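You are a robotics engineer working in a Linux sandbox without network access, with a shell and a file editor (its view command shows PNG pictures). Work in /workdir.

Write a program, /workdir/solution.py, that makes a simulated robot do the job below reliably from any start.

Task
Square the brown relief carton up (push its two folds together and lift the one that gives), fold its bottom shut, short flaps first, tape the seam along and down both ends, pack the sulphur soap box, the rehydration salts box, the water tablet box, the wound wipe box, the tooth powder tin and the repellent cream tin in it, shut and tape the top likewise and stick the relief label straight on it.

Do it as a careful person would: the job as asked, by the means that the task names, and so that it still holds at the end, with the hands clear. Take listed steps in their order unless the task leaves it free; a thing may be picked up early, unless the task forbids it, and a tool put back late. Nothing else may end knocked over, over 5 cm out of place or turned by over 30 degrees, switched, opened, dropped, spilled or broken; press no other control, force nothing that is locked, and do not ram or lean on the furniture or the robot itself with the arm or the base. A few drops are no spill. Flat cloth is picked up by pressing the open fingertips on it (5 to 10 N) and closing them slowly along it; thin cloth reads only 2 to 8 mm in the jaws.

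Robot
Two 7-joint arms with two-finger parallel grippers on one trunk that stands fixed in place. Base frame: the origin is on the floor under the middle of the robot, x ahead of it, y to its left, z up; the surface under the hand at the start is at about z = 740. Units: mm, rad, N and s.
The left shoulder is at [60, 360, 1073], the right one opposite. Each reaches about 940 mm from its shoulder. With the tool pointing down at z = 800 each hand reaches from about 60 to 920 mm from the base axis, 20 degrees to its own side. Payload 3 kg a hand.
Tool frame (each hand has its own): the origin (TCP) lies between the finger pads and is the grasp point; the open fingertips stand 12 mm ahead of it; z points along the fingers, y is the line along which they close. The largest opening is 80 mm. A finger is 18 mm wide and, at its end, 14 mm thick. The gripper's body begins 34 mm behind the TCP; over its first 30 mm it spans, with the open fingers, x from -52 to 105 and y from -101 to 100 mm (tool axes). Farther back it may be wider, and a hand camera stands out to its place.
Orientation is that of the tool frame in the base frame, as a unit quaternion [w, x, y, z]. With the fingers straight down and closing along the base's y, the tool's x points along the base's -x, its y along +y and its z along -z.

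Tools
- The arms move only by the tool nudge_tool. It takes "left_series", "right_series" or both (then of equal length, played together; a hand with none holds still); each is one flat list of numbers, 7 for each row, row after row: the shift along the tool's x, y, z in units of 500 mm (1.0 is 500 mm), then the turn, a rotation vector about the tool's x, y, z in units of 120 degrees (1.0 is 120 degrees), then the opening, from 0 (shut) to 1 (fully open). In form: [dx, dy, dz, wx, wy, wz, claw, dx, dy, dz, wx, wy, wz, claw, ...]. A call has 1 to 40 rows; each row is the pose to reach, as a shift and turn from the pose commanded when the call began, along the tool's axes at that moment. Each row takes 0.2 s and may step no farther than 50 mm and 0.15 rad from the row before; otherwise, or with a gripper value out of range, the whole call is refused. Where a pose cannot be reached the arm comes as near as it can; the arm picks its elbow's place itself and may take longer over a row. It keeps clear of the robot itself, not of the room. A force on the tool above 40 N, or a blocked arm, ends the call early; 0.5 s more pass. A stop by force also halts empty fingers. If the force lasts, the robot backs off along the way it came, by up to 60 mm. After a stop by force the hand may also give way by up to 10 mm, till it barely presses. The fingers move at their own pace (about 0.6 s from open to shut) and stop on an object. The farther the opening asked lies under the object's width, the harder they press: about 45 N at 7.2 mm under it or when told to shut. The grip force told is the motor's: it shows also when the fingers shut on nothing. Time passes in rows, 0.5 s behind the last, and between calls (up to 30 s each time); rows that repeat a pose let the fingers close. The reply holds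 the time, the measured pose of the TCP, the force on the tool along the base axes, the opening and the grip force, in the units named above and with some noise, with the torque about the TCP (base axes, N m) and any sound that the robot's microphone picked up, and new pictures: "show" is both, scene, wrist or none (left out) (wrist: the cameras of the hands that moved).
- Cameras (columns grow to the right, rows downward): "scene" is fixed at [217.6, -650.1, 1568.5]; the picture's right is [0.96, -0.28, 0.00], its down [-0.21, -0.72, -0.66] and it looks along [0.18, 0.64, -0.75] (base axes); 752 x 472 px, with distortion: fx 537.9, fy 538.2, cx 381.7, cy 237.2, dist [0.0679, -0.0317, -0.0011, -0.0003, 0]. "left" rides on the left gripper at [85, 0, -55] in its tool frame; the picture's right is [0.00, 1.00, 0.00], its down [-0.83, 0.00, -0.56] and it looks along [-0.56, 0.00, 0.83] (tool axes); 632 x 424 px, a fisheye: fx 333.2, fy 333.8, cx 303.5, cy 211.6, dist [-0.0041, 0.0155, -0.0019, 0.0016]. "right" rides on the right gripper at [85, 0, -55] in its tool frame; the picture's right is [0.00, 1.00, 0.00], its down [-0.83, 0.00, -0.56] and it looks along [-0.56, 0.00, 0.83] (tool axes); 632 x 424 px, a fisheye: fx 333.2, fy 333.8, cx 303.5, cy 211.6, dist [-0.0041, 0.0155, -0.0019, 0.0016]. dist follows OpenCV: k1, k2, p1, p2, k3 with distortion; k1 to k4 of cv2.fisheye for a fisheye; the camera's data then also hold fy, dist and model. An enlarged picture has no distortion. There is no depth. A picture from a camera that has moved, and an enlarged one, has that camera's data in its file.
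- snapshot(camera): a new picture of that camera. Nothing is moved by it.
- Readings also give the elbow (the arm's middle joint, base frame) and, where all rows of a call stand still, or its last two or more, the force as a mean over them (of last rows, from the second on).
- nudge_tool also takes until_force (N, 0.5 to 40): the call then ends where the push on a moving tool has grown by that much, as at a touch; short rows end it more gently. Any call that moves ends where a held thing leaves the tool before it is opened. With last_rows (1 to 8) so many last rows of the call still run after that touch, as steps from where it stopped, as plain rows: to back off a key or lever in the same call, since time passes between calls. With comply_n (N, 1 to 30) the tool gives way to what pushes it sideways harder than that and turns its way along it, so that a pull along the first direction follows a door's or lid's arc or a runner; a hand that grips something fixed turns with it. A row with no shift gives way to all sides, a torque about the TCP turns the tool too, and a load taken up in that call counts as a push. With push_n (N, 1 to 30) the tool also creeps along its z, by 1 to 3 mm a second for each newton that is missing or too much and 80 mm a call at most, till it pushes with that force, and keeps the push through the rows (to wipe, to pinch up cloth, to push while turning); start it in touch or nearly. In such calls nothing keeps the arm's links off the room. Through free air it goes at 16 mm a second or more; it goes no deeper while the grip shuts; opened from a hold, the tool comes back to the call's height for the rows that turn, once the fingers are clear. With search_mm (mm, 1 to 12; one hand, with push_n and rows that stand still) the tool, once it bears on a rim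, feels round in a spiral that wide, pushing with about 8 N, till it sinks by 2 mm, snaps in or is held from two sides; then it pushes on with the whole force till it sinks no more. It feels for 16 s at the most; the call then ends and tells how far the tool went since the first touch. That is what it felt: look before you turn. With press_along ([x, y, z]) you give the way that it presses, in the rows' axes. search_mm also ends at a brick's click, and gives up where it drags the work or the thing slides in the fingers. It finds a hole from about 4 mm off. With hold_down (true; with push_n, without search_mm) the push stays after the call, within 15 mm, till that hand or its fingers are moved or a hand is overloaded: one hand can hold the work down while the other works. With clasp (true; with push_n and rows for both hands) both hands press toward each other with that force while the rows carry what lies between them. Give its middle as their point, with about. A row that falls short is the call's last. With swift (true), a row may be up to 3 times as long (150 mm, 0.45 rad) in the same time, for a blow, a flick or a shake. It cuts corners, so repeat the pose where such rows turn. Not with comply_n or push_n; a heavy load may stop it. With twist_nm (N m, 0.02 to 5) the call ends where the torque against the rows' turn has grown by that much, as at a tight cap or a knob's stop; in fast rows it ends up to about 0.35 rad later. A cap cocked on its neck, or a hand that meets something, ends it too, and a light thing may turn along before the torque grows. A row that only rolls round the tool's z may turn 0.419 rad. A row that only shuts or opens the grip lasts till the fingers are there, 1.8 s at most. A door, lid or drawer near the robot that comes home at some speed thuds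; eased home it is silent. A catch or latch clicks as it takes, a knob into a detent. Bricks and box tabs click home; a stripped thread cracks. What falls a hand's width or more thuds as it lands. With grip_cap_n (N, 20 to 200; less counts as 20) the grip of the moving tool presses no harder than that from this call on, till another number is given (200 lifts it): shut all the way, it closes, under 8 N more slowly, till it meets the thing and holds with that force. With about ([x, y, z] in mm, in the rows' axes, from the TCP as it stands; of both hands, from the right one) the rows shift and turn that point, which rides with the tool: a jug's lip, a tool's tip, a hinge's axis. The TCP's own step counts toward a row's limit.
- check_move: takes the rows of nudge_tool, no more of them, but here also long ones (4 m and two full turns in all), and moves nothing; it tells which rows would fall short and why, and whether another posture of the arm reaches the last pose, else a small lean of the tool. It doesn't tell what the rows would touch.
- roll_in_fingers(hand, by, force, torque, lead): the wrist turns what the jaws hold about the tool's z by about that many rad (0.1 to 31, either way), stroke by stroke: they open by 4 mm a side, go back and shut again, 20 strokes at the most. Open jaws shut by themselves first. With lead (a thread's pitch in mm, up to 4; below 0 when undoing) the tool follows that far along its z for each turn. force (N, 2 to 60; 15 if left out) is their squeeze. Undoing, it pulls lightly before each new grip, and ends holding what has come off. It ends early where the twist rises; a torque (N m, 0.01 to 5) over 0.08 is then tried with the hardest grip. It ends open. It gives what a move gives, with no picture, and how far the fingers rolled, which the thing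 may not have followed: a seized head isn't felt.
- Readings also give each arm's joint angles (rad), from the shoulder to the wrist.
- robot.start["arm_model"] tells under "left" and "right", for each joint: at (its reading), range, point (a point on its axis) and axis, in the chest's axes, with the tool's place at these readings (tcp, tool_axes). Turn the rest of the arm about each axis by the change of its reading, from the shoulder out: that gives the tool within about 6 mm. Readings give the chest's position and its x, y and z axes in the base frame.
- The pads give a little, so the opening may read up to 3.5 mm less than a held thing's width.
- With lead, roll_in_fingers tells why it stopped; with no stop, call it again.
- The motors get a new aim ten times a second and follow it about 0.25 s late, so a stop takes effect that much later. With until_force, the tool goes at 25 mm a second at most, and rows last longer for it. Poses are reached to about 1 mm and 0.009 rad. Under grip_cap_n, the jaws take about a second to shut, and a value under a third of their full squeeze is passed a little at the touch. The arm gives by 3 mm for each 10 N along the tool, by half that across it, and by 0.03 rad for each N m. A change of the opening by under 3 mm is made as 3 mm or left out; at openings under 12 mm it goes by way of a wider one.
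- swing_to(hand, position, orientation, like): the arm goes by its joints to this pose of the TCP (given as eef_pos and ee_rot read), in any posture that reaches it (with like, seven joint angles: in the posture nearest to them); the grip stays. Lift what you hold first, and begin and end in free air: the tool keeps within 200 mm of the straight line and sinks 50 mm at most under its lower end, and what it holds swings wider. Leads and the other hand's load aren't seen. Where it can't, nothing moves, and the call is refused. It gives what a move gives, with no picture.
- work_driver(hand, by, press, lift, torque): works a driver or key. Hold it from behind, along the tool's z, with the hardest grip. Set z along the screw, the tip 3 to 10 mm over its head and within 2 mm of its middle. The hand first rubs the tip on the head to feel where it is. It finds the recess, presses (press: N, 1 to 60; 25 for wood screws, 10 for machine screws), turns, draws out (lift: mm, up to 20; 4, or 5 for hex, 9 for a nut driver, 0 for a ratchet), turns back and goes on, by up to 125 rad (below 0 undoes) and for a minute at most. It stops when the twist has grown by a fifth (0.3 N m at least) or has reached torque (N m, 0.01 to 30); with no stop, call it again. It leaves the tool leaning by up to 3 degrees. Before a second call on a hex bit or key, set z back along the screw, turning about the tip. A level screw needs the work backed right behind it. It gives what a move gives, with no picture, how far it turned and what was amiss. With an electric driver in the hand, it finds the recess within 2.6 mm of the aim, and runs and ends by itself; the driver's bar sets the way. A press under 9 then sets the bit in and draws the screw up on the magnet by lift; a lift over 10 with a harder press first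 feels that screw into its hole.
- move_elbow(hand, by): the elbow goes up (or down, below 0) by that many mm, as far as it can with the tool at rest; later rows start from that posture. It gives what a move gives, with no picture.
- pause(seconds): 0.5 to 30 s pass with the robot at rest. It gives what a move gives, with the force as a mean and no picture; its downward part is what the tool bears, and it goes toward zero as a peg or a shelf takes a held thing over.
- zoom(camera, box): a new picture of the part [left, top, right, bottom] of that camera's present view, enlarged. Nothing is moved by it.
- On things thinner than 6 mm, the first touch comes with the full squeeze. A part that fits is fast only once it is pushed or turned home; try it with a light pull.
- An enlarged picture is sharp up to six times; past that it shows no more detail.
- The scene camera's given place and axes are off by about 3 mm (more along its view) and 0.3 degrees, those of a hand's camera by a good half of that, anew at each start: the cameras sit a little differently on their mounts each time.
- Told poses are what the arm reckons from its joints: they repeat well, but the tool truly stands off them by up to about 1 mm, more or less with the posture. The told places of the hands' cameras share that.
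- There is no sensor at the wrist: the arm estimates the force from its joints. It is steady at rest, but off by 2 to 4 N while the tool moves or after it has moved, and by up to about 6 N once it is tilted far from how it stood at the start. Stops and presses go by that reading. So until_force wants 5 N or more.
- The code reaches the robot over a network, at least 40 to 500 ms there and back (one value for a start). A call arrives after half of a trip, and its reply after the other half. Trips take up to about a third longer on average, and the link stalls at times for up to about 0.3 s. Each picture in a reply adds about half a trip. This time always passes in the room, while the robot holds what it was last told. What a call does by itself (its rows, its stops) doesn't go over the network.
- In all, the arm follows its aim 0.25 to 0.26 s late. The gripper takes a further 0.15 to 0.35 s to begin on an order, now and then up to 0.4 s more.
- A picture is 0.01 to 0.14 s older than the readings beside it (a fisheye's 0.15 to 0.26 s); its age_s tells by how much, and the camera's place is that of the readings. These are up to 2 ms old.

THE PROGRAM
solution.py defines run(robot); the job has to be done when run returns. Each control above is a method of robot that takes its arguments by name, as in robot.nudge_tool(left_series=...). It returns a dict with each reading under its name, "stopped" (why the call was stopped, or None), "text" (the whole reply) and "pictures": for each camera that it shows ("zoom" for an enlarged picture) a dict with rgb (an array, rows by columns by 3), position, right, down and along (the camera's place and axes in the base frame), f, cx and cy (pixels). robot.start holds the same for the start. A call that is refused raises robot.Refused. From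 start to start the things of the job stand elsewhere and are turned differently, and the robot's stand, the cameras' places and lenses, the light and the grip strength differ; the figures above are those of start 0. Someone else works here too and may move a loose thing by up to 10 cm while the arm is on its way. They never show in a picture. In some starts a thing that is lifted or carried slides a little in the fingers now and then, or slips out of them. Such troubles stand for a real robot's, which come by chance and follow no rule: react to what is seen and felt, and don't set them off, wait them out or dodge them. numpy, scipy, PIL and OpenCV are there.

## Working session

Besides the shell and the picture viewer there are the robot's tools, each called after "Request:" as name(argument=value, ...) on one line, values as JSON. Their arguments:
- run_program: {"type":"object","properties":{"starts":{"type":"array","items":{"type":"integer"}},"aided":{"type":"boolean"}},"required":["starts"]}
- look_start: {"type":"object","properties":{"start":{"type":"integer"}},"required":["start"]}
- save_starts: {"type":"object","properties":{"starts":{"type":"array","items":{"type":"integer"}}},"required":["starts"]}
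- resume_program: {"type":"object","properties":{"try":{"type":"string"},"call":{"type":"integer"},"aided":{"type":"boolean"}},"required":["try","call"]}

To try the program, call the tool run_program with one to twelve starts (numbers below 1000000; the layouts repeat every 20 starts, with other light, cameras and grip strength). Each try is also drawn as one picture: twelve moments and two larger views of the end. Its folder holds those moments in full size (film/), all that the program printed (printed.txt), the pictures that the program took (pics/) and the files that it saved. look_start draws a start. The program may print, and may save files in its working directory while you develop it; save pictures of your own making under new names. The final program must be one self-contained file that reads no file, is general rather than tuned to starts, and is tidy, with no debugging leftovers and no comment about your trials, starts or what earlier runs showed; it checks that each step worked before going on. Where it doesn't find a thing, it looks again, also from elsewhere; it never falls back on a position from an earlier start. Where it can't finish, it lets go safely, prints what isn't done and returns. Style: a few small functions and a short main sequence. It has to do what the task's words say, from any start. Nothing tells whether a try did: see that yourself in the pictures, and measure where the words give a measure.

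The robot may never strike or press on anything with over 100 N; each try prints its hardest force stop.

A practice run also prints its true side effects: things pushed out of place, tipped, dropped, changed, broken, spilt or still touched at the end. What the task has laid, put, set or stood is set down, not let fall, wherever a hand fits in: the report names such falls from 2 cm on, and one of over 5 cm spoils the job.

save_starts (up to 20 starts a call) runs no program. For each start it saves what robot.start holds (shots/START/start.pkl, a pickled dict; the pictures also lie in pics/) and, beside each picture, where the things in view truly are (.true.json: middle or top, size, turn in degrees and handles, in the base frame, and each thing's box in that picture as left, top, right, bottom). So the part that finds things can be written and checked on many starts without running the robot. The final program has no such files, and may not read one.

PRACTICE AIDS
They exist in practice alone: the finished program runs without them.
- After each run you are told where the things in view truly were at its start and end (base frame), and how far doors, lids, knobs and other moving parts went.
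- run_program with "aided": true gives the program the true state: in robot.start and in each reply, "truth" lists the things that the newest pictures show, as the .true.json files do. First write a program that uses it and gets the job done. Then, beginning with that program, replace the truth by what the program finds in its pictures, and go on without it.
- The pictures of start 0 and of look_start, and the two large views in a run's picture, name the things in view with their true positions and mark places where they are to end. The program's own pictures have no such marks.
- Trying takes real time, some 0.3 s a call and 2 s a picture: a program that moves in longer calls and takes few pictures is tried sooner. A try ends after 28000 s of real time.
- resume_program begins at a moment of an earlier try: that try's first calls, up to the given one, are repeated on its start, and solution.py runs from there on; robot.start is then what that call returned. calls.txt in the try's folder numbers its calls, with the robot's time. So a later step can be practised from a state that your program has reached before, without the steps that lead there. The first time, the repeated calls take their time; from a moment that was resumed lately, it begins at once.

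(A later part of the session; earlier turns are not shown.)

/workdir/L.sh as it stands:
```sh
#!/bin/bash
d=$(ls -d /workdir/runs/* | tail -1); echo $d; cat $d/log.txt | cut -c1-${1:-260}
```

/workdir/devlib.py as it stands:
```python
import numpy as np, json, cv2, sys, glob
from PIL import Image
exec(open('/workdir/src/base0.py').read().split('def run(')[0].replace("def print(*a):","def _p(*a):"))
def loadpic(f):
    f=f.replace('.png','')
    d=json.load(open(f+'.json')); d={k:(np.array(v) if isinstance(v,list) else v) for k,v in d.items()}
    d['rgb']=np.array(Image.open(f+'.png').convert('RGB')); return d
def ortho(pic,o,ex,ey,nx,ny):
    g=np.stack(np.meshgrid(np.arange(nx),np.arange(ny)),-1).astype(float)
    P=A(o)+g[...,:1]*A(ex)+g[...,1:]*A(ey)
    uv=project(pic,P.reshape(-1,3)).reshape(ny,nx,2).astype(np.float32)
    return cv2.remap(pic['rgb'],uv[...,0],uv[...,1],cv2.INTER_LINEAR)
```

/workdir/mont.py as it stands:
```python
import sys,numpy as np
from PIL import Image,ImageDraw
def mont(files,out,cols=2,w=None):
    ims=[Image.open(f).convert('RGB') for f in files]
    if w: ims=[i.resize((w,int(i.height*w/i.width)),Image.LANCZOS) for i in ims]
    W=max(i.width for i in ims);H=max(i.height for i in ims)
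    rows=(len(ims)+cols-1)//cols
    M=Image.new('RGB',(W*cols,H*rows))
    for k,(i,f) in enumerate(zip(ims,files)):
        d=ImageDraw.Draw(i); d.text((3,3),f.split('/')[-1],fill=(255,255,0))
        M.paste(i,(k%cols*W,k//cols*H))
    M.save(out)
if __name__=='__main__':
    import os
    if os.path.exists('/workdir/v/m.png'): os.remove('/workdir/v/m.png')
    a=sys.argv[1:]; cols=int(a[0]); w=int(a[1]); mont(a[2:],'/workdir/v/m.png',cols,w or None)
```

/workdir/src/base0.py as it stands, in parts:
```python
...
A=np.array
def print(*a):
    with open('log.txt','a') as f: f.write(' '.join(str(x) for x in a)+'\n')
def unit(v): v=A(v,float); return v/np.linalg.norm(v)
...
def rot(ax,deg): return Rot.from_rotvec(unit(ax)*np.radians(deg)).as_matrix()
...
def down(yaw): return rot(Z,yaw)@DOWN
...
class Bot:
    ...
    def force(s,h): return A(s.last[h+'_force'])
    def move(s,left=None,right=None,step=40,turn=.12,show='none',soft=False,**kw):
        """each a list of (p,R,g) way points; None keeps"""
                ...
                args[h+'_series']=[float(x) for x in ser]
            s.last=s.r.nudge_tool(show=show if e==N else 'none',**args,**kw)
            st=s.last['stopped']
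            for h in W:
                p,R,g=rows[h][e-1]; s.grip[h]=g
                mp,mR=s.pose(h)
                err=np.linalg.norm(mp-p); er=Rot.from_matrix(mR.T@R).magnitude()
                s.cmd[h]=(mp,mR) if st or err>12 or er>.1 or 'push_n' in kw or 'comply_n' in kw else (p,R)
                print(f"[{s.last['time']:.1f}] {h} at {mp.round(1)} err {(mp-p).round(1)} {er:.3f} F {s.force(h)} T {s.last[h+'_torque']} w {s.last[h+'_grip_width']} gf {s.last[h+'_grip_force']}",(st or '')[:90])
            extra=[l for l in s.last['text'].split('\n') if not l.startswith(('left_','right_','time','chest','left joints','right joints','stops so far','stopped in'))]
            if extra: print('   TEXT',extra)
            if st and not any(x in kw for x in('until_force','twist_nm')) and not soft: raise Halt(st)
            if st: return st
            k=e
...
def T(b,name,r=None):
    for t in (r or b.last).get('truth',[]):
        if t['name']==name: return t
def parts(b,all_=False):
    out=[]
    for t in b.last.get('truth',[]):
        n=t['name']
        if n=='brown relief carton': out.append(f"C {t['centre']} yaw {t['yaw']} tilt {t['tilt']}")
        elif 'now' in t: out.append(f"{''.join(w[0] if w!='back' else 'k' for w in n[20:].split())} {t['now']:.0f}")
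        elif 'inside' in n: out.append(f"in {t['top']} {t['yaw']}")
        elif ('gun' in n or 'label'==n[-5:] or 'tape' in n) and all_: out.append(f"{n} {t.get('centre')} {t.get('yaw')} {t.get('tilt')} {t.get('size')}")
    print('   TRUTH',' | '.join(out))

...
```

Request:
run_program(starts=[8], aided=true)

```text
start 8: the program ran to its end; ended at 41 s after 22 calls; force stops 0; side effects: relief carton is still touched; relief carton right is still touched; relief carton back is still touched; relief carton left is still touched; picture: runs/008_start8/film.png
truly, at the start (base frame, mm): brown relief carton middle [403.0, -235.0, 742.0], turned -90.0 degrees; sulphur soap box middle [279.0, -74.0, 754.0], turned 87.0 degrees; brown relief carton inside top [363.0, -235.0, 838.0], turned -90.0 degrees; rehydration salts box middle [400.0, 62.0, 756.0], turned -102.0 degrees; water tablet box middle [271.0, 114.0, 752.0], turned 140.0 degrees; wound wipe box middle [604.0, 161.0, 755.0], turned -171.0 degrees; tooth powder tin middle [418.0, 173.0, 757.0], turned -168.0 degrees; repellent cream tin middle [504.0, 170.0, 754.0], turned 111.0 degrees; relief label middle [516.0, -34.0, 815.0], turned -90.0 degrees; carton leaflet middle [757.0, -330.0, 873.0], turned -90.0 degrees; label feeder middle [544.0, -34.0, 777.0], turned -90.0 degrees; brown relief carton back top flap middle [497.0, -425.0, 752.0], turned to 0.0 degrees (shut 90.0, open 0.0); brown relief carton left top flap middle [493.0, -220.0, 749.0], turned to 0.0 degrees (shut 90.0, open 0.0); brown relief carton right top flap middle [493.0, -440.0, 745.0], turned to -0.0 degrees (shut 90.0, open 0.0); brown relief carton front top flap middle [497.0, -235.0, 742.0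], turned to 0.0 degrees (shut 90.0, open 0.0); brown relief carton back wall middle [403.0, -425.0, 752.0], turned to 178.0 degrees (shut 90.0, open 0.0)
truly, at the end (base frame, mm): brown relief carton middle [355.0, -225.0, 742.0], turned -91.0 degrees; sulphur soap box middle [279.0, -74.0, 754.0], turned 87.0 degrees; brown relief carton inside top [316.0, -224.0, 838.0], turned -91.0 degrees; rehydration salts box middle [400.0, 62.0, 756.0], turned -102.0 degrees; water tablet box middle [271.0, 114.0, 752.0], turned 140.0 degrees; wound wipe box middle [604.0, 161.0, 755.0], turned -171.0 degrees; tooth powder tin middle [418.0, 173.0, 757.0], turned -168.0 degrees; repellent cream tin middle [504.0, 170.0, 754.0], turned 111.0 degrees; relief label middle [516.0, -34.0, 815.0], turned -90.0 degrees; brown relief carton left wall middle [356.0, -209.0, 761.0], turned to 9.2 degrees (shut 90.0, open 0.0); brown relief carton right wall middle [351.0, -429.0, 757.0], turned to 9.2 degrees (shut 90.0, open 0.0); brown relief carton back wall middle [351.0, -413.0, 776.0], turned to 170.8 degrees (shut 90.0, open 0.0); brown relief carton left top flap middle [445.0, -211.0, 761.0], turned to 0.0 degrees (shut 90.0, open 0.0); brown relief carton left bottom flap middle [266.0, -207.0, 761.0], turned to 0.0 degrees (shut 90.0, open 0.0); brown relief carton right bottom flap middle [261.0, -427.0, 757.0], turned to -0.0 degrees (shut 90.0, open 0.0); brown relief carton front top flap middle [449.0, -227.0, 742.0], turned to 0.0 degrees (shut 90.0, open 0.0)
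truly, parts that move: brown relief carton back top flap turns from 90 (shut) to 0 (open) degrees: 0 at the start, 0 to 0 on the way, 0 at the end; brown relief carton left top flap turns from 90 (shut) to 0 (open) degrees: 0 at the start, 0 to 0 on the way, 0 at the end; brown relief carton right top flap turns from 90 (shut) to 0 (open) degrees: -0 at the start, -0 to -0 on the way, -0 at the end; brown relief carton front top flap turns from 90 (shut) to 0 (open) degrees: 0 at the start, 0 to 0 on the way, 0 at the end; brown relief carton back wall turns from 90 (shut) to 0 (open) degrees: 178 at the start, 170.8 to 178 on the way, 170.8 at the end; brown relief carton left wall turns from 90 (shut) to 0 (open) degrees: 2 at the start, 2 to 9.2 on the way, 9.2 at the end; brown relief carton right wall turns from 90 (shut) to 0 (open) degrees: 2 at the start, 2 to 9.2 on the way, 9.2 at the end; brown relief carton back bottom flap turns from 90 (shut) to 0 (open) degrees: 0 at the start, 0 to 0 on the way, 0 at the end
```

```bash
cd /workdir; ./L.sh 170 | sed 's/ T \[[^]]*\]//'
```

```text
/workdir/runs/008_start8
[3.5] left at [352.4 -60.4 960. ] err [-0.6 -0.4  0. ] 0.006 F [ 1.1  0.2 -0.4] w 45.0 gf 0.0 
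[3.5] right at [ 403.2 -330.1  899.9] err [ 0.2 -0.1 -0.1] 0.002 F [ 2.3 -0.6  1.2] w 80.0 gf 0.1 
[4.8] right at [ 403.  -330.5  780.3] err [ 0.  -0.5  0.3] 0.002 F [ 0.  -0.8 -0.2] w 80.0 gf 0.0 
[7.0] right at [ 403.  -330.5  766. ] err [ 0.  -0.5 11. ] 0.002 F [ 1.3 -0.3  0.6] w 80.0 gf 0.0 stopped in row 7 (right hand): the force on the too
[8.3] right at [ 403.1 -330.5  765.8] err [0.1 0.  1.8] 0.002 F [ 0.  -0.3  5.5] w 80.0 gf 0.0 
[10.1] right at [ 354.5 -330.4  765.8] err [1.5 0.1 1.8] 0.006 F [ 4.1 -0.4  3.8] w 80.0 gf 0.0 
[14.1] right at [ 352.6 -330.9  893.3] err [-0.4 -0.4 -0.7] 0.005 F [ 2.3 -0.3 -1.5] w 80.0 gf 0.1 
   TRUTH C [355.0, -235.0, 742.0] yaw -91.0 tilt 0 | in [316.0, -234.0, 838.0] -91.0 | kw 178 | lw 2 | rw 2 | kbf 0 | ktf 0 | fbf 0 | lbf 0
[16.3] left at [ 356.4 -110.   899.6] err [-0.8  0.  -0.4] 0.008 F [1.5 0.6 0. ] w 45.0 gf 0.0 
[16.3] right at [ 348.9 -552.1  899.4] err [-0.6 -0.1 -0.6] 0.000 F [ 2.   0.  -1.3] w 45.0 gf 0.0 
[18.6] left at [ 356.8 -109.6  770.3] err [-0.4  0.4  0.3] 0.008 F [ 0.4  1.3 -0.7] w 45.0 gf 0.1 
[18.6] right at [ 349.3 -551.2  770.3] err [-0.2  0.8  0.3] 0.004 F [ 0.1 -0.7 -1. ] w 45.0 gf 0.1 
[19.7] left at [ 356.9 -109.5  753.2] err [-0.3  0.5  0.2] 0.008 F [ 1.4 -0.9 -0.9] w 45.0 gf 0.0 
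[19.7] right at [ 349.4 -552.4  753.2] err [-0.1 -0.4 -0.3] 0.004 F [ 0.4 -0.5  0.1] w 45.0 gf 0.0 
[20.8] left at [ 357.5 -115.5  752.7] err [ 0.4  0.5 -0.3] 0.010 F [ 1.5 -0.4 -2.9] w 45.0 gf 0.1 
[20.8] right at [ 349.5 -545.8  753.3] err [-0.1  0.2 -0.2] 0.002 F [ 0.  -1.4 -0.7] w 45.0 gf 0.0 
   TRUTH C [355.0, -235.0, 742.0] yaw -91.0 tilt 0 | in [316.0, -234.0, 838.0] -91.0 | lw 2 | kw 178 | ltf 0 | rbf -0 | lbf 0 | kbf 0
[22.4] left at [ 357.4 -115.1  752.9] err [ 0.3  0.9 -0.1] 0.008 F [ 2.   2.2 -1.3] w 45.0 gf 0.4 
[22.4] right at [ 349.8 -543.1  753.3] err [ 0.2 -0.1 -0.2] 0.003 F [ 0.  -3.8 -0.5] w 45.0 gf 0.1 
   TRUTH C [355.0, -234.0, 742.0] yaw -91.0 tilt 0 | in [316.0, -233.0, 838.0] -91.0 | lw 2 | kw 178 | rbf -0 | ltf 0 | lbf 0 | kbf 0
[24.0] left at [ 357.3 -113.8  753.1] err [0.2 2.2 0.1] 0.011 F [ 1.8  6.3 -0.4] w 45.0 gf 0.4 
[24.0] right at [ 349.4 -541.4  753.4] err [-0.3 -1.4 -0.1] 0.002 F [-0.5 -8.3 -1. ] w 45.0 gf 0.0 
   TRUTH C [355.0, -233.0, 742.0] yaw -91.0 tilt 0 | in [315.0, -232.0, 838.0] -91.0 | lw 2 | kw 178 | ltf 0 | lbf 0 | rbf -0 | kbf 0
[25.7] left at [ 357.2 -112.9  752.8] err [ 0.1  3.1 -0.2] 0.013 F [1.7 8.3 0.2] w 45.0 gf 0.2 
[25.7] right at [ 349.3 -540.7  753.2] err [-0.4 -2.7 -0.3] 0.003 F [  0.2 -11.1   0. ] w 45.0 gf 0.0 
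   TRUTH C [355.0, -232.0, 742.0] yaw -91.0 tilt 0 | in [315.0, -231.0, 838.0] -91.0 | lw 2 | kw 178 | ltf 0 | lbf 0 | rbf -0 | ktf 0
[27.4] left at [ 357.3 -111.7  752.6] err [ 0.2  4.3 -0.4] 0.014 F [ 1.7 11.4 -0.3] w 45.0 gf 0.1 
[27.4] right at [ 349.2 -539.3  753.5] err [-0.5 -3.3  0. ] 0.007 F [  0.3 -13.7  -1.6] w 45.0 gf 0.2 
   TRUTH C [355.0, -230.0, 742.0] yaw -91.0 tilt 0 | in [315.0, -230.0, 838.0] -91.0 | lw 2 | kw 178 | ltf 0 | lbf 0 | rbf -0 | ktf 0
[29.1] left at [ 357.4 -111.6  752.6] err [ 0.3  4.4 -0.4] 0.014 F [ 1.8 11.9  0. ] w 45.0 gf 0.0 
[29.1] right at [ 349.6 -539.3  757.2] err [-0.1 -3.3 -0.8] 0.006 F [ -0.3 -11.6  -1.3] w 45.0 gf 0.1 
   TRUTH C [355.0, -230.0, 742.0] yaw -91.0 tilt 0 | in [315.0, -229.0, 839.0] -91.0 | lw 2 | kw 178 | ltf 0 | lbf 0 | rbf -0 | ktf 0
[30.7] left at [ 357.3 -111.7  752.6] err [ 0.2  4.3 -0.4] 0.015 F [ 1.3 13.   1.5] w 45.0 gf 0.2 
[30.7] right at [ 349.3 -539.1  764.5] err [-0.4 -3.1 -0.5] 0.006 F [  1.2 -11.7  -1.8] w 45.0 gf 0.1 
   TRUTH C [355.0, -230.0, 744.0] yaw -91.0 tilt 1 | in [315.0, -228.0, 840.0] -91.0 | lw 2 | kw 178 | ltf 0 | lbf 0 | rbf -0 | ktf 0
[32.3] left at [ 357.4 -111.7  752.6] err [ 0.3  4.3 -0.4] 0.014 F [ 0.8 12.3  1.1] w 45.0 gf 0.0 
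[32.3] right at [ 349.6 -538.6  774.1] err [-0.1 -2.6 -0.9] 0.006 F [  1.1 -12.   -1.8] w 45.0 gf 0.1 
   TRUTH C [355.0, -230.0, 746.0] yaw -91.0 tilt 2 | in [315.0, -226.0, 843.0] -91.0 | lw 2 | kw 178 | ltf 0 | lbf 0 | rbf -0 | ftf 0
[34.0] left at [ 357.7 -110.9  752.5] err [ 0.6  5.1 -0.5] 0.016 F [ 0.1 14.1  2.4] w 45.0 gf 0.1 
[34.0] right at [ 349.5 -538.   774.4] err [-0.3 -4.  -0.6] 0.008 F [  1.1 -14.9  -1.2] w 45.0 gf 0.1 
   TRUTH C [355.0, -230.0, 746.0] yaw -91.0 tilt 2 | in [315.0, -225.0, 843.0] -91.0 | lw 2 | kw 178 | ltf 0 | lbf 0 | rbf -0 | ftf 0
[35.6] left at [ 357.7 -109.9  752.6] err [ 0.6  6.1 -0.4] 0.018 F [ 0.6 16.2  2.8] w 45.0 gf 0.1 
[35.6] right at [ 349.5 -536.9  775. ] err [-0.3 -4.9  0. ] 0.009 F [  0.8 -17.7  -1.2] w 45.0 gf 0.1 
   TRUTH C [355.0, -229.0, 747.0] yaw -91.0 tilt 2 | in [315.0, -224.0, 843.0] -91.0 | lw 2 | rw 2 | kw 178 | ltf 0 | lbf 0 | rbf -0
[37.2] left at [ 358.2 -109.4  752.4] err [ 1.1  6.6 -0.6] 0.018 F [ 0.6 18.6  3.4] w 45.0 gf 0.0 
[37.2] right at [ 349.3 -535.3  775.6] err [-0.6 -5.3  0.6] 0.012 F [  0.8 -17.6  -0.4] w 45.0 gf 0.0 
   TRUTH C [355.0, -228.0, 742.0] yaw -91.0 tilt 0 | in [315.0, -227.0, 838.0] -91.0 | lw 8 | rw 8 | kw 172 | ltf 0 | lbf 0 | rbf -0 | ktf 0
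[38.8] left at [ 358.3 -108.2  752.4] err [ 1.2  7.8 -0.6] 0.020 F [ 1.5 21.1  3.7] w 45.0 gf 0.0 
[38.8] right at [ 350.  -534.   775.6] err [ 0.1 -7.   0.6] 0.012 F [  0.4 -24.    0.3] w 45.0 gf 0.1 
   TRUTH C [355.0, -227.0, 742.0] yaw -91.0 tilt 0 | in [316.0, -226.0, 838.0] -91.0 | lw 8 | rw 8 | kw 172 | ltf 0 | lbf 0 | rbf -0 | ktf 0
[40.5] left at [ 358.7 -106.6  752.5] err [ 1.6  9.4 -0.5] 0.021 F [ 2.5 25.2  5.4] w 45.0 gf 0.0 
[40.5] right at [ 349.6 -531.7  780.9] err [-0.4 -7.7  0.9] 0.018 F [ -0.3 -28.5   0.9] w 45.0 gf 0.0 
   TRUTH C [355.0, -225.0, 742.0] yaw -91.0 tilt 0 | in [316.0, -224.0, 838.0] -91.0 | lw 9 | rw 9 | kw 171 | ltf 0 | lbf 0 | rbf -0 | ftf 0
```

```bash
cd /workdir; python3 - <<'EOF'
s=open('src/base0.py').read()
s=s.replace("""print(f"[{s.last['time']:.1f}] {h} at {mp.round(1)} err {(mp-p).round(1)} {er:.3f} F {s.force(h)} T {s.last[h+'_torque']} w {s.last[h+'_grip_width']} gf {s.last[h+'_grip_force']}",(st or '')[:90])""",
"""print(f"[{s.last['time']:.0f}] {h[0]} {mp.round().astype(int).tolist()} e{(mp-p).round().astype(int).tolist()} {er:.2f} F{s.force(h).round().astype(int).tolist()}"+(f" w{s.last[h+'_grip_width']} g{s.last[h+'_grip_force']}" if s.last[h+'_grip_force']>2 else ''),(st or '')[8:80])""")
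s=s.replace("""        elif 'inside' in n: out.append(f"in {t['top']} {t['yaw']}")\n""","")
s=s.replace("    print('   TRUTH',' | '.join(out))","    print('   T',' | '.join(sorted(out)))")
open('src/base0.py','w').write(s)
EOF
cat > src/e1.py <<'EOF'
def main(b):
    b.move(right=([403,-330,900],down(-90),80),left=([353,-60,960],down(-90),45))
    b.move(right=([403,-330,780],None))
    b.move(right=([403,-330,755],None),step=3,until_force=6)
    p=b.cmd['right'][0]+[0,0,-2]
    b.move(right=[(p,None)]*3+[(p+[-50,-10,0],None)],step=10)
    b.move(right=(p+[-50,0,130],None),show='scene'); parts(b)
    c=T(b,'brown relief carton'); Rc=rot(Z,c['yaw']+90); o=A([*c['centre'][:2],740])
    P=lambda u,v,z:o+Rc@A([u,v,z])
    RL=Rc@down(-90); RR=Rc@down(-90)
    b.move(left=(P(0,125,160),RL,45),right=(P(0,-315,160),RR,45))
    b.move(left=(P(0,125,30),RL),right=(P(0,-315,30),RR))
    b.move(left=(P(0,125,13),RL),right=(P(0,-315,13.5),RR),step=10)
    b.move(left=(P(0,112,13),RL),right=(P(0,-303,13.5),RR),step=3,show='scene'); parts(b)
    def arc(t,c): 
        t=np.radians(t); return (P(0,-110-190*np.cos(t)-9+c,13.5+190*(np.sin(t)-.035)),RR)
    b.move(left=(P(0,111,13),RL),right=[arc(t,8) for t in (4,6,8,10)],show='scene'); parts(b)
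    b.move(left=(P(0,117,13),RL),right=[arc(t,c) for t,c in ((13,7),(16,6),(20,4),(25,2),(30,1))],show='scene'); parts(b)
    b.move(left=(P(0,119,13),RL),right=[arc(t,0) for t in range(35,51,5)],show='scene'); parts(b)
    p=b.cmd['right'][0]
    b.move(right=(p+[0,-60,0],None),step=10,show='scene'); parts(b)
    b.r.pause(seconds=10); b.last={**b.last,**b.r.snapshot(camera='scene')}; parts(b)
EOF
cat src/base0.py src/e1.py > solution.py
```

```text
(no output)
```

Request:
run_program(starts=[8], aided=true)

```text
start 8: the program ran to its end; ended at 37 s after 15 calls; force stops 0; side effects: none; picture: runs/009_start8/film.png
truly, at the start (base frame, mm): brown relief carton middle [403.0, -235.0, 742.0], turned -90.0 degrees; sulphur soap box middle [279.0, -74.0, 754.0], turned 87.0 degrees; brown relief carton inside top [363.0, -235.0, 838.0], turned -90.0 degrees; rehydration salts box middle [400.0, 62.0, 756.0], turned -102.0 degrees; water tablet box middle [271.0, 114.0, 752.0], turned 140.0 degrees; wound wipe box middle [604.0, 161.0, 755.0], turned -171.0 degrees; tooth powder tin middle [418.0, 173.0, 757.0], turned -168.0 degrees; repellent cream tin middle [504.0, 170.0, 754.0], turned 111.0 degrees; relief label middle [516.0, -34.0, 815.0], turned -90.0 degrees; carton leaflet middle [757.0, -330.0, 873.0], turned -90.0 degrees; label feeder middle [544.0, -34.0, 777.0], turned -90.0 degrees; brown relief carton back top flap middle [497.0, -425.0, 752.0], turned to 0.0 degrees (shut 90.0, open 0.0); brown relief carton left top flap middle [493.0, -220.0, 749.0], turned to 0.0 degrees (shut 90.0, open 0.0); brown relief carton right top flap middle [493.0, -440.0, 745.0], turned to -0.0 degrees (shut 90.0, open 0.0);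 brown relief carton front top flap middle [497.0, -235.0, 742.0], turned to 0.0 degrees (shut 90.0, open 0.0); brown relief carton back wall middle [403.0, -425.0, 752.0], turned to 178.0 degrees (shut 90.0, open 0.0)
truly, at the end (base frame, mm): brown relief carton middle [362.0, -248.0, 742.0], turned -89.0 degrees; sulphur soap box middle [279.0, -74.0, 754.0], turned 87.0 degrees; brown relief carton inside top [323.0, -249.0, 838.0], turned -89.0 degrees; rehydration salts box middle [400.0, 62.0, 756.0], turned -102.0 degrees; water tablet box middle [271.0, 114.0, 752.0], turned 140.0 degrees; wound wipe box middle [604.0, 161.0, 755.0], turned -171.0 degrees; tooth powder tin middle [418.0, 173.0, 757.0], turned -168.0 degrees; repellent cream tin middle [504.0, 170.0, 754.0], turned 111.0 degrees; relief label middle [516.0, -34.0, 815.0], turned -90.0 degrees; brown relief carton left wall middle [362.0, -233.0, 750.0], turned to 2.5 degrees (shut 90.0, open 0.0); brown relief carton left top flap middle [452.0, -232.0, 750.0], turned to 0.0 degrees (shut 90.0, open 0.0); brown relief carton left bottom flap middle [272.0, -234.0, 750.0], turned to 0.0 degrees (shut 90.0, open 0.0); brown relief carton front top flap middle [456.0, -247.0, 742.0], turned to 0.3 degrees (shut 90.0, open 0.0); brown relief carton front bottom flap middle [268.0, -249.0, 742.0], turned to 0.1 degrees (shut 90.0, open 0.0); brown relief carton right wall middle [365.0, -453.0, 746.0], turned to 2.5 degrees (shut 90.0, open 0.0); brown relief carton back wall middle [364.0, -438.0, 754.0], turned to 177.5 degrees (shut 90.0, open 0.0)
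truly, parts that move: brown relief carton back top flap turns from 90 (shut) to 0 (open) degrees: 0 at the start, 0 to 0 on the way, -0 at the end; brown relief carton left top flap turns from 90 (shut) to 0 (open) degrees: 0 at the start, 0 to 0 on the way, 0 at the end; brown relief carton right top flap turns from 90 (shut) to 0 (open) degrees: -0 at the start, -0 to -0 on the way, -0 at the end; brown relief carton front top flap turns from 90 (shut) to 0 (open) degrees: 0 at the start, 0 to 0.3 on the way, 0.3 at the end; brown relief carton back wall turns from 90 (shut) to 0 (open) degrees: 178 at the start, 128.5 to 178 on the way, 177.5 at the end; brown relief carton left wall turns from 90 (shut) to 0 (open) degrees: 2 at the start, 2 to 51.5 on the way, 2.5 at the end; brown relief carton right wall turns from 90 (shut) to 0 (open) degrees: 2 at the start, 2 to 51.5 on the way, 2.5 at the end; brown relief carton back bottom flap turns from 90 (shut) to 0 (open) degrees: 0 at the start, 0 to 0.3 on the way, 0.3 at the end
```

```bash
cd /workdir; ./L.sh 170 | tail -19
```

```text
[16] l [364, -120, 769] e[1, -1, -1] 0.00 F[0, 0, -1] 
[16] r [363, -559, 771] e[0, 0, 1] 0.01 F[1, 0, -1] 
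[17] l [364, -120, 754] e[1, 0, 0] 0.00 F[1, 2, -3] 
[17] r [362, -559, 754] e[-1, 0, 1] 0.01 F[1, -1, -1] 
[19] l [366, -126, 752] e[3, 6, 0] 0.01 F[0, 20, 6] 
[19] r [363, -553, 756] e[0, -6, 2] 0.01 F[0, -19, -1] 
   T C [364.0, -244.0, 742.0] yaw -90.0 tilt 0 | ftf 0 | kw 178 | lbf 0 | ltf 0 | lw 2 | rbf 0
[20] l [366, -125, 752] e[3, 8, -1] 0.01 F[1, 24, 6] 
[20] r [365, -549, 784] e[2, -7, 4] 0.02 F[0, -24, 1] 
   T C [364.0, -244.0, 742.0] yaw -90.0 tilt 0 | ftf 0 | kw 169 | lbf 0 | ltf 0 | lw 11 | rbf 0
[22] l [364, -126, 752] e[2, 2, -1] 0.00 F[1, 6, 1] 
[22] r [364, -528, 844] e[1, -1, 2] 0.01 F[1, -7, 0] 
   T C [363.0, -245.0, 742.0] yaw -90.0 tilt 0 | ftf 0 | ktf -0 | kw 148 | lbf 0 | ltf 0 | lw 32 | rbf 0
[24] l [365, -124, 753] e[2, 1, 0] 0.01 F[0, 6, 0] 
[24] r [363, -486, 893] e[0, -1, 1] 0.01 F[1, -7, 0] 
   T C [363.0, -246.0, 742.0] yaw -90.0 tilt 0 | kw 128 | lbf 0 | ltf 0 | lw 52 | rbf 0 | rtf -0 | rw 52
[26] r [363, -544, 893] e[0, 1, 1] 0.01 F[0, 0, -1] 
   T C [362.0, -248.0, 742.0] yaw -89.0 tilt 0 | fbf 0 | ftf 0 | kw 178 | lbf 0 | ltf 0 | lw 2 | rw 2
   T C [362.0, -248.0, 742.0] yaw -89.0 tilt 0 | fbf 0 | ftf 0 | kw 178 | lbf 0 | ltf 0 | lw 2 | rw 2
```

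```bash
cd /workdir; cat >> src/base0.py <<'EOF'
def see(b,cam='scene',all_=False):
    b.last={**b.last,**b.r.snapshot(camera=cam)}; parts(b,all_)
EOF
cat > src/sq.py <<'EOF'
def sq(b):
    b.move(right=([403,-330,900],down(-90),80),left=([353,-60,960],down(-90),45))
    b.move(right=([403,-330,780],None))
    b.move(right=([403,-330,755],None),step=3,until_force=6)
    p=b.cmd['right'][0]+[0,0,-2]
    b.move(right=[(p,None)]*3+[(p+[-55,-10,0],None)],step=10)
    b.move(right=(p+[-50,0,130],None),show='scene'); parts(b)
    c=T(b,'brown relief carton'); Rc=rot(Z,c['yaw']+90); o=A([*c['centre'][:2],740])
    P=lambda u,v,z:o+Rc@A([u,v,z])
    RL=Rc@down(-90); RR=Rc@down(-90)
    b.move(left=(P(0,125,160),RL,45),right=(P(0,-315,160),RR,45))
    b.move(left=(P(0,125,30),RL),right=(P(0,-315,30),RR))
    b.move(left=(P(0,125,13),RL),right=(P(0,-315,13.5),RR),step=10)
    b.move(left=(P(0,112,13),RL),right=(P(0,-303,13.5),RR),step=3)
    def arc(t,c): 
        t=np.radians(t); return (P(0,-110-190*np.cos(t)-9+c,13.5+190*(np.sin(t)-.035)),RR)
    b.move(left=(P(0,111,13),RL),right=[arc(t,8) for t in (4,6,8,10)])
    b.move(left=(P(0,117,13),RL),right=[arc(t,c) for t,c in ((13,7),(16,6),(20,4),(25,2),(30,1))])
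    b.move(left=(P(0,119,13),RL),right=[arc(t,0) for t in range(35,51,5)],show='scene'); parts(b)
    return P,Rc
EOF
cat > src/e1.py <<'EOF'
def main(b):
    P,Rc=sq(b)
    sd=lambda a:np.sin(np.radians(a)); cd=lambda a:np.cos(np.radians(a))
    def L(th,s,t):
        d=9*abs(sd(th-t))+1
        v=110-s*cd(th)+d*sd(th)+12*sd(t); z=2+s*sd(th)+d*cd(th)+12*cd(t)
        return P(0,v,z),Rc@rot(X,-t)@down(-90)
    def Rr(th):
        return P(0,-110-190*cd(th)-9-(15*-cd(th)/sd(th) if th>90 else 0),190*sd(th)-3),Rc@down(-90)
    b.move(left=[L(50,s,t) for s,t in((10,0),(20,3),(40,15),(60,30),(90,48))],right=Rr(50),step=8,show='scene'); parts(b)
    for a,e in((50,70),(70,90)):
        b.move(left=[L(th,90,48) for th in range(a,e+1,5)],right=[Rr(th) for th in range(a,e+1,5)],step=8,show='scene'); parts(b)
    b.move(left=[(None,None)]*8,right=[(None,None)]*8)
EOF
cat src/base0.py src/sq.py src/e1.py > solution.py
```

```text
(no output)
```

Request:
run_program(starts=[8], aided=true)

```text
start 8: the program ran to its end; ended at 40 s after 16 calls; force stops 0; side effects: relief carton right is still touched; relief carton left is still touched; relief carton back is still touched; picture: runs/010_start8/film.png
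truly, at the start (base frame, mm): brown relief carton middle [403.0, -235.0, 742.0], turned -90.0 degrees; sulphur soap box middle [279.0, -74.0, 754.0], turned 87.0 degrees; brown relief carton inside top [363.0, -235.0, 838.0], turned -90.0 degrees; rehydration salts box middle [400.0, 62.0, 756.0], turned -102.0 degrees; water tablet box middle [271.0, 114.0, 752.0], turned 140.0 degrees; wound wipe box middle [604.0, 161.0, 755.0], turned -171.0 degrees; tooth powder tin middle [418.0, 173.0, 757.0], turned -168.0 degrees; repellent cream tin middle [504.0, 170.0, 754.0], turned 111.0 degrees; relief label middle [516.0, -34.0, 815.0], turned -90.0 degrees; carton leaflet middle [757.0, -330.0, 873.0], turned -90.0 degrees; label feeder middle [544.0, -34.0, 777.0], turned -90.0 degrees; brown relief carton back top flap middle [497.0, -425.0, 752.0], turned to 0.0 degrees (shut 90.0, open 0.0); brown relief carton left top flap middle [493.0, -220.0, 749.0], turned to 0.0 degrees (shut 90.0, open 0.0); brown relief carton right top flap middle [493.0, -440.0, 745.0], turned to -0.0 degrees (shut 90.0, open 0.0); brown relief carton front top flap middle [497.0, -235.0, 742.0], turned to 0.0 degrees (shut 90.0, open 0.0); brown relief carton back wall middle [403.0, -425.0, 752.0], turned to 178.0 degrees (shut 90.0, open 0.0)
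truly, at the end (base frame, mm): brown relief carton middle [356.0, -255.0, 755.0], turned -91.0 degrees; sulphur soap box middle [279.0, -74.0, 754.0], turned 87.0 degrees; brown relief carton inside top [317.0, -242.0, 851.0], turned -91.0 degrees; rehydration salts box middle [400.0, 62.0, 756.0], turned -102.0 degrees; water tablet box middle [271.0, 114.0, 752.0], turned 140.0 degrees; wound wipe box middle [604.0, 161.0, 755.0], turned -171.0 degrees; tooth powder tin middle [418.0, 173.0, 757.0], turned -168.0 degrees; repellent cream tin middle [504.0, 170.0, 754.0], turned 111.0 degrees; relief label middle [516.0, -34.0, 815.0], turned -90.0 degrees; brown relief carton left wall middle [359.0, -135.0, 838.0], turned to 88.0 degrees (shut 90.0, open 0.0); brown relief carton right wall middle [354.0, -357.0, 865.0], turned to 88.0 degrees (shut 90.0, open 0.0); brown relief carton left top flap middle [448.0, -137.0, 838.0], turned to 0.1 degrees (shut 90.0, open 0.0); brown relief carton left bottom flap middle [269.0, -134.0, 838.0], turned to 0.1 degrees (shut 90.0, open 0.0); brown relief carton right top flap middle [444.0, -359.0, 865.0], turned to -0.1 degrees (shut 90.0, open 0.0); brown relief carton right bottom flap middle [265.0, -356.0, 865.0], turned to -0.1 degrees (shut 90.0, open 0.0); brown relief carton back wall middle [357.0, -238.0, 948.0], turned to 92.0 degrees (shut 90.0, open 0.0)
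truly, parts that move: brown relief carton back top flap turns from 90 (shut) to 0 (open) degrees: 0 at the start, 0 to 0 on the way, 0 at the end; brown relief carton left top flap turns from 90 (shut) to 0 (open) degrees: 0 at the start, 0 to 0.1 on the way, 0.1 at the end; brown relief carton right top flap turns from 90 (shut) to 0 (open) degrees: -0 at the start, -0.1 to -0 on the way, -0.1 at the end; brown relief carton front top flap turns from 90 (shut) to 0 (open) degrees: 0 at the start, 0 to 0 on the way, 0 at the end; brown relief carton back wall turns from 90 (shut) to 0 (open) degrees: 178 at the start, 92 to 178 on the way, 92 at the end; brown relief carton left wall turns from 90 (shut) to 0 (open) degrees: 2 at the start, 2 to 88 on the way, 88 at the end; brown relief carton right wall turns from 90 (shut) to 0 (open) degrees: 2 at the start, 2 to 88 on the way, 88 at the end; brown relief carton back bottom flap turns from 90 (shut) to 0 (open) degrees: 0 at the start, 0 to 0.3 on the way, 0.3 at the end
```

```bash
cd /workdir; ./L.sh 170 | tail -14; d=$(ls -d runs/* | tail -1); python3 mont.py 2 600 $(ls $d/pics/*scene.png | tail -2)
```

```text
[27] l [362, -125, 753] e[1, 1, 0] 0.01 F[2, 6, 0] 
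[27] r [354, -487, 894] e[0, -1, 1] 0.01 F[1, -7, 0] 
   T C [357.0, -247.0, 742.0] yaw -91.0 tilt 0 | kw 129 | lbf 0 | ltf 0 | lw 51 | rbf -0 | rtf -0 | rw 51
[30] l [362, -181, 820] e[2, 2, 0] 0.01 F[1, 9, 0] 
[30] r [355, -488, 884] e[0, -2, 2] 0.00 F[-1, -9, 4] 
   T C [356.0, -263.0, 742.0] yaw -91.0 tilt 0 | kw 122 | lbf 0 | ltf 0 | lw 58 | rbf -0 | rtf -0 | rw 58
[34] l [361, -153, 836] e[1, 0, 0] 0.01 F[0, 2, 0] 
[34] r [356, -429, 916] e[0, 0, 0] 0.01 F[1, -3, -1] 
   T C [356.0, -259.0, 745.0] yaw -91.0 tilt 2 | kw 106 | lbf 0 | ltf 0 | lw 74 | rbf -0 | rtf -0 | rw 74
[37] l [362, -118, 840] e[0, 1, 0] 0.01 F[0, 1, -2] 
[37] r [357, -364, 927] e[0, 0, 0] 0.01 F[1, -4, 0] 
   T C [356.0, -255.0, 755.0] yaw -91.0 tilt 7 | kw 92 | lbf 0 | ltf 0 | lw 88 | rbf -0 | rtf -0 | rw 88
[40] l [362, -118, 840] e[1, 1, 0] 0.01 F[0, 2, -2] 
[40] r [358, -364, 927] e[1, 0, 0] 0.01 F[1, -4, 0] 
```

View /workdir/v/m.png

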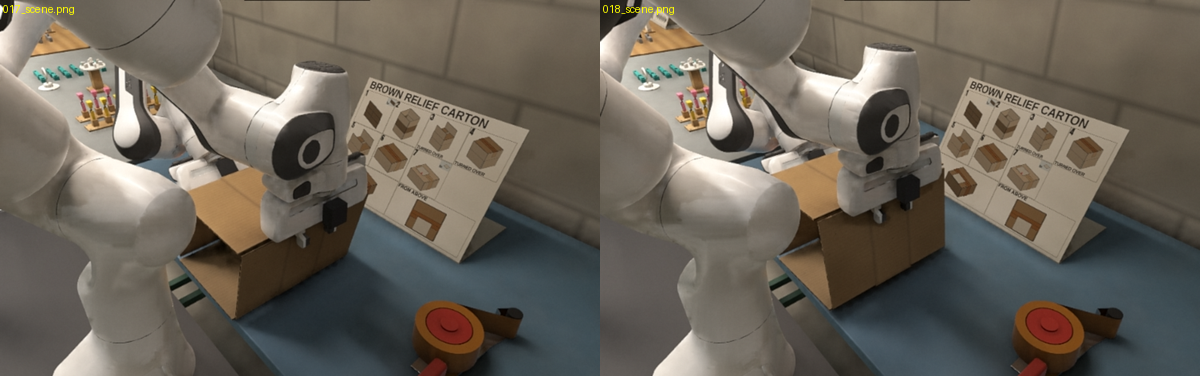

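```bash
cd /workdir; cat > src/e1.py <<'EOF'
def main(b):
    p=b.cmd['right'][0]
    for d in (15,30,60,100):
        b.move(right=(p+[0,-d,-5],None),step=5,show='scene'); parts(b)
    b.r.pause(seconds=5); see(b)
EOF
cat src/base0.py src/sq.py src/e1.py > solution.py
```

```text
(no output)
```

Request:
resume_program(try="010_start8", call=16, aided=true)

```text
start 8: the program ran to its end; ended at 53 s after 6 calls; force stops 0; side effects: none; picture: runs/011_start8/film.png
truly, at the start (base frame, mm): brown relief carton middle [403.0, -235.0, 742.0], turned -90.0 degrees; sulphur soap box middle [279.0, -74.0, 754.0], turned 87.0 degrees; brown relief carton inside top [363.0, -235.0, 838.0], turned -90.0 degrees; rehydration salts box middle [400.0, 62.0, 756.0], turned -102.0 degrees; water tablet box middle [271.0, 114.0, 752.0], turned 140.0 degrees; wound wipe box middle [604.0, 161.0, 755.0], turned -171.0 degrees; tooth powder tin middle [418.0, 173.0, 757.0], turned -168.0 degrees; repellent cream tin middle [504.0, 170.0, 754.0], turned 111.0 degrees; relief label middle [516.0, -34.0, 815.0], turned -90.0 degrees; carton leaflet middle [757.0, -330.0, 873.0], turned -90.0 degrees; label feeder middle [544.0, -34.0, 777.0], turned -90.0 degrees; brown relief carton back top flap middle [497.0, -425.0, 752.0], turned to 0.0 degrees (shut 90.0, open 0.0); brown relief carton left top flap middle [493.0, -220.0, 749.0], turned to 0.0 degrees (shut 90.0, open 0.0); brown relief carton right top flap middle [493.0, -440.0, 745.0], turned to -0.0 degrees (shut 90.0, open 0.0); brown relief carton front top flap middle [497.0, -235.0, 742.0], turned to 0.0 degrees (shut 90.0, open 0.0); brown relief carton back wall middle [403.0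, -425.0, 752.0], turned to 178.0 degrees (shut 90.0, open 0.0)
truly, at the end (base frame, mm): brown relief carton middle [358.0, -225.0, 742.0], turned -91.0 degrees; sulphur soap box middle [279.0, -73.0, 754.0], turned 88.0 degrees; brown relief carton inside top [318.0, -224.0, 838.0], turned -91.0 degrees; rehydration salts box middle [400.0, 62.0, 756.0], turned -102.0 degrees; water tablet box middle [271.0, 114.0, 752.0], turned 140.0 degrees; wound wipe box middle [604.0, 161.0, 755.0], turned -171.0 degrees; tooth powder tin middle [418.0, 173.0, 757.0], turned -168.0 degrees; repellent cream tin middle [504.0, 170.0, 754.0], turned 111.0 degrees; relief label middle [516.0, -34.0, 815.0], turned -90.0 degrees; brown relief carton left wall middle [358.0, -205.0, 775.0], turned to 18.1 degrees (shut 90.0, open 0.0); brown relief carton back wall middle [355.0, -405.0, 805.0], turned to 161.9 degrees (shut 90.0, open 0.0); brown relief carton left top flap middle [448.0, -206.0, 775.0], turned to 0.1 degrees (shut 90.0, open 0.0); brown relief carton left bottom flap middle [268.0, -203.0, 775.0], turned to 0.1 degrees (shut 90.0, open 0.0); brown relief carton right wall middle [355.0, -426.0, 771.0], turned to 18.1 degrees (shut 90.0, open 0.0); brown relief carton back top flap middle [449.0, -407.0, 805.0], turned to 0.1 degrees (shut 90.0, open 0.0); brown relief carton back bottom flap middle [261.0, -404.0, 804.0], turned to 0.5 degrees (shut 90.0, open 0.0)
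truly, parts that move: brown relief carton back top flap turns from 90 (shut) to 0 (open) degrees: 0 at the start, 0 to 0.1 on the way, 0.1 at the end; brown relief carton left top flap turns from 90 (shut) to 0 (open) degrees: 0 at the start, 0 to 0.1 on the way, 0.1 at the end; brown relief carton right top flap turns from 90 (shut) to 0 (open) degrees: -0 at the start, -0.1 to -0 on the way, -0.1 at the end; brown relief carton front top flap turns from 90 (shut) to 0 (open) degrees: 0 at the start, 0 to 0 on the way, 0 at the end; brown relief carton back wall turns from 90 (shut) to 0 (open) degrees: 178 at the start, 92 to 178 on the way, 161.9 at the end; brown relief carton left wall turns from 90 (shut) to 0 (open) degrees: 2 at the start, 2 to 88 on the way, 18.1 at the end; brown relief carton right wall turns from 90 (shut) to 0 (open) degrees: 2 at the start, 2 to 88 on the way, 18.1 at the end; brown relief carton back bottom flap turns from 90 (shut) to 0 (open) degrees: 0 at the start, 0 to 0.5 on the way, 0.5 at the end
```

```bash
cd /workdir; ./L.sh 170 | tail -14
```

```text
/workdir/runs/011_start8
[41] r [357, -378, 922] e[0, 0, -1] 0.00 F[1, 0, -1] 
   T C [357.0, -241.0, 751.0] yaw -91.0 tilt 5 | kw 99 | lbf 0 | ltf 0 | lw 81 | rbf -0 | rtf -0 | rw 81
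[43] r [357, -393, 922] e[0, 0, -1] 0.00 F[2, -1, -1] 
   T C [358.0, -227.0, 753.0] yaw -91.0 tilt 6 | kw 109 | lbf 0 | ltf 0 | lw 71 | rbf -0 | rtf -0 | rw 71
[45] r [357, -423, 922] e[0, 0, 0] 0.00 F[0, 0, -2] 
   T C [358.0, -226.0, 743.0] yaw -91.0 tilt 1 | kw 114 | lbf 0 | ltf 0 | lw 66 | rbf -0 | rtf -0 | rw 66
[47] r [358, -464, 922] e[1, 0, 0] 0.00 F[1, 1, -1] 
   T C [358.0, -225.0, 742.0] yaw -91.0 tilt 0 | kbf 0 | ktf 0 | kw 162 | lbf 0 | ltf 0 | lw 18 | rw 18
   T C [358.0, -225.0, 742.0] yaw -91.0 tilt 0 | kbf 0 | ktf 0 | kw 162 | lbf 0 | ltf 0 | lw 18 | rw 18
```

```bash
cd /workdir; cat >> devlib.py <<'EOF'
def ray(pic,u,v):
    x=(u-pic['cx'])/pic['f']; y=(v-pic['cy'])/pic.get('fy',pic['f'])
    if pic.get('model')=='fisheye':
        d=pic['dist']; td=np.hypot(x,y)+1e-9; t=td
        for _ in range(8): t=td/(1+t*t*(d[0]+t*t*(d[1]+t*t*(d[2]+t*t*d[3]))))
        c=A([x/td*np.sin(t),y/td*np.sin(t),np.cos(t)])
    elif 'dist' in pic:
        q=cv2.undistortPoints(A([[[x,y]]]),np.eye(3),pic['dist'])[0,0]; c=unit([*q,1])
    else: c=unit([x,y,1])
    return c[0]*pic['right']+c[1]*pic['down']+c[2]*pic['along']
def onz(pic,u,v,z):
    d=ray(pic,u,v); return pic['position']+d*(z-pic['position'][2])/d[2]
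def tri(obs):
    M=np.zeros((3,3));r=np.zeros(3)
    for pic,u,v in obs:
        d=ray(pic,u,v); Q=np.eye(3)-np.outer(d,d); M+=Q; r+=Q@pic['position']
    return np.linalg.solve(M,r)
EOF
python3 - <<'EOF'
from devlib import *
d='runs/003_start3/pics/'
p3,p6,p9,p15=[loadpic(d+n+'_zoom') for n in('003','006','009','015')]
G=lambda P:(rot(Z,-2)@(P-A([427,-501,740]))).round(1)
rc=tri([(p3,255,379),(p6,874-632,532),(p9,249,1000-632),(p15,886-632,923-632)]); print('roller top',G(rc))
print('roller r',np.linalg.norm(onz(p3,165,379,rc[2])-onz(p3,345,379,rc[2]))/2)
bt=tri([(p3,443,290),(p6,915-632,512),(p9,331,1131-632),(p15,1056-632,852-632)]); print('blade tip',G(bt))
bb=tri([(p3,368,216),(p9,382,1082-632),(p15,989-632,804-632)]); print('blade base',G(bb))
print('roll c',G(onz(p6,969-632,352,793)),'r',np.linalg.norm(onz(p6,879-632,352,793)-onz(p6,1060-632,352,793))/2, 'hub r',np.linalg.norm(onz(p6,907-632,352,793)-onz(p6,1032-632,352,793))/2)
for z in(783,787):print('handle',[G(onz(p6,u-632,v,z)) for u,v in((899,47),(932,47),(906,258),(939,258))])
print('plate',[G(onz(p6,u-632,v,743)) for u,v in((981,242),(941,242),(902,258),(893,405))],[G(onz(p3,u,v,743)) for u,v in((302,0),(300,75),(261,258),(563,32),(345,300))])
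print('roller bottom', [G(onz(p15,898-632,1090-632,z)) for z in (743,745)])
p21,p24=loadpic(d+'021_zoom'),loadpic(d+'024_zoom')
# hand: side view at known plane
def onplane(pic,u,v,ax,c):
    dd=ray(pic,u,v); return pic['position']+dd*(c-pic['position'][ax])/dd[ax]
o=A([433.9,-149.9,995.2])
print(open('runs/003_start3/calls.txt').read()[-200:])
o=A([450.3,-149.9,999.4])
print('counter block seen from -x side', [(onplane(p24,u,v-632,1,-149.9+52)-o).round() for u,v in((270,996),(349,996),(272,948),(348,948))])
print('body', [(onplane(p24,u,v-632,1,-149.9+22)-o).round() for u,v in((120,926),(505,926),(93,960),(527,960),(110,1075),(526,1050))])
o=A([450,-149.9,999.4])
print('side', [(onplane(p21,u,v,1,-149.9+15)-o).round() for u,v in((705-632,304),(667-632,338),(713-632,386),(750-632,345),(966-632,307),(1011-632,307),(962-632,402),(1007-632,402))])
EOF
```

```text
roller top [139.  -52.5  56. ]
roller r 11.916197539448786
blade tip [128.  -27.3  56. ]
blade base [119.5 -36.6  56.6]
roll c [33.6  7.1 53. ] r 53.95208692653277 hub r 37.25972771686989
handle [array([-155.7,  -29.5,   43. ]), array([-155.,   -9.,   43.]), array([-25.1, -29.6,  43. ]), array([-24.4,  -9.1,  43. ])]
handle [array([-153. ,  -29.1,   47. ]), array([-152.3,   -9. ,   47. ]), array([-24.5, -29.2,  47. ]), array([-23.8,  -9. ,  47. ])]
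plate [array([-40.7,  20.8,   3. ]), array([-41.7,  -8.1,   3. ]), array([-31.1, -36.6,   3. ]), array([ 74.8, -46.7,   3. ])] [array([ 79.5, -46.7,   3. ]), array([ 93.1, -47.5,   3. ]), array([126. , -55.7,   3. ]), array([86.9,  0.5,  3. ]), array([134.2, -40.7,   3. ])]
roller bottom [array([149.6, -53.5,   3. ]), array([150.1, -53.4,   5. ])]
.3 s nudge_tool
11 17.9 s nudge_tool
12 18.0 s zoom
13 21.7 s nudge_tool
14 21.8 s zoom
15 23.1 s nudge_tool
16 26.4 s nudge_tool
17 26.6 s zoom
18 30.0 s nudge_tool
19 30.1 s snapshot
20 30.2 s zoom

counter block seen from -x side [array([-18.,  52.,  93.]), array([13., 52., 93.]), array([-18.,  52.,  71.]), array([13., 52., 71.])]
body [array([-92.,  22.,  41.]), array([88., 22., 41.]), array([-102.,   22.,   60.]), array([95., 22., 59.]), array([-85.,  22., 115.]), array([ 88.,  22., 103.])]
side [array([-116.,   15.,   42.]), array([-130.,   15.,   61.]), array([-105.,   15.,   85.]), array([-91.,  15.,  65.]), array([ 8., 15., 44.]), array([30., 15., 44.]), array([ 6., 15., 93.]), array([25., 15., 93.])]
```

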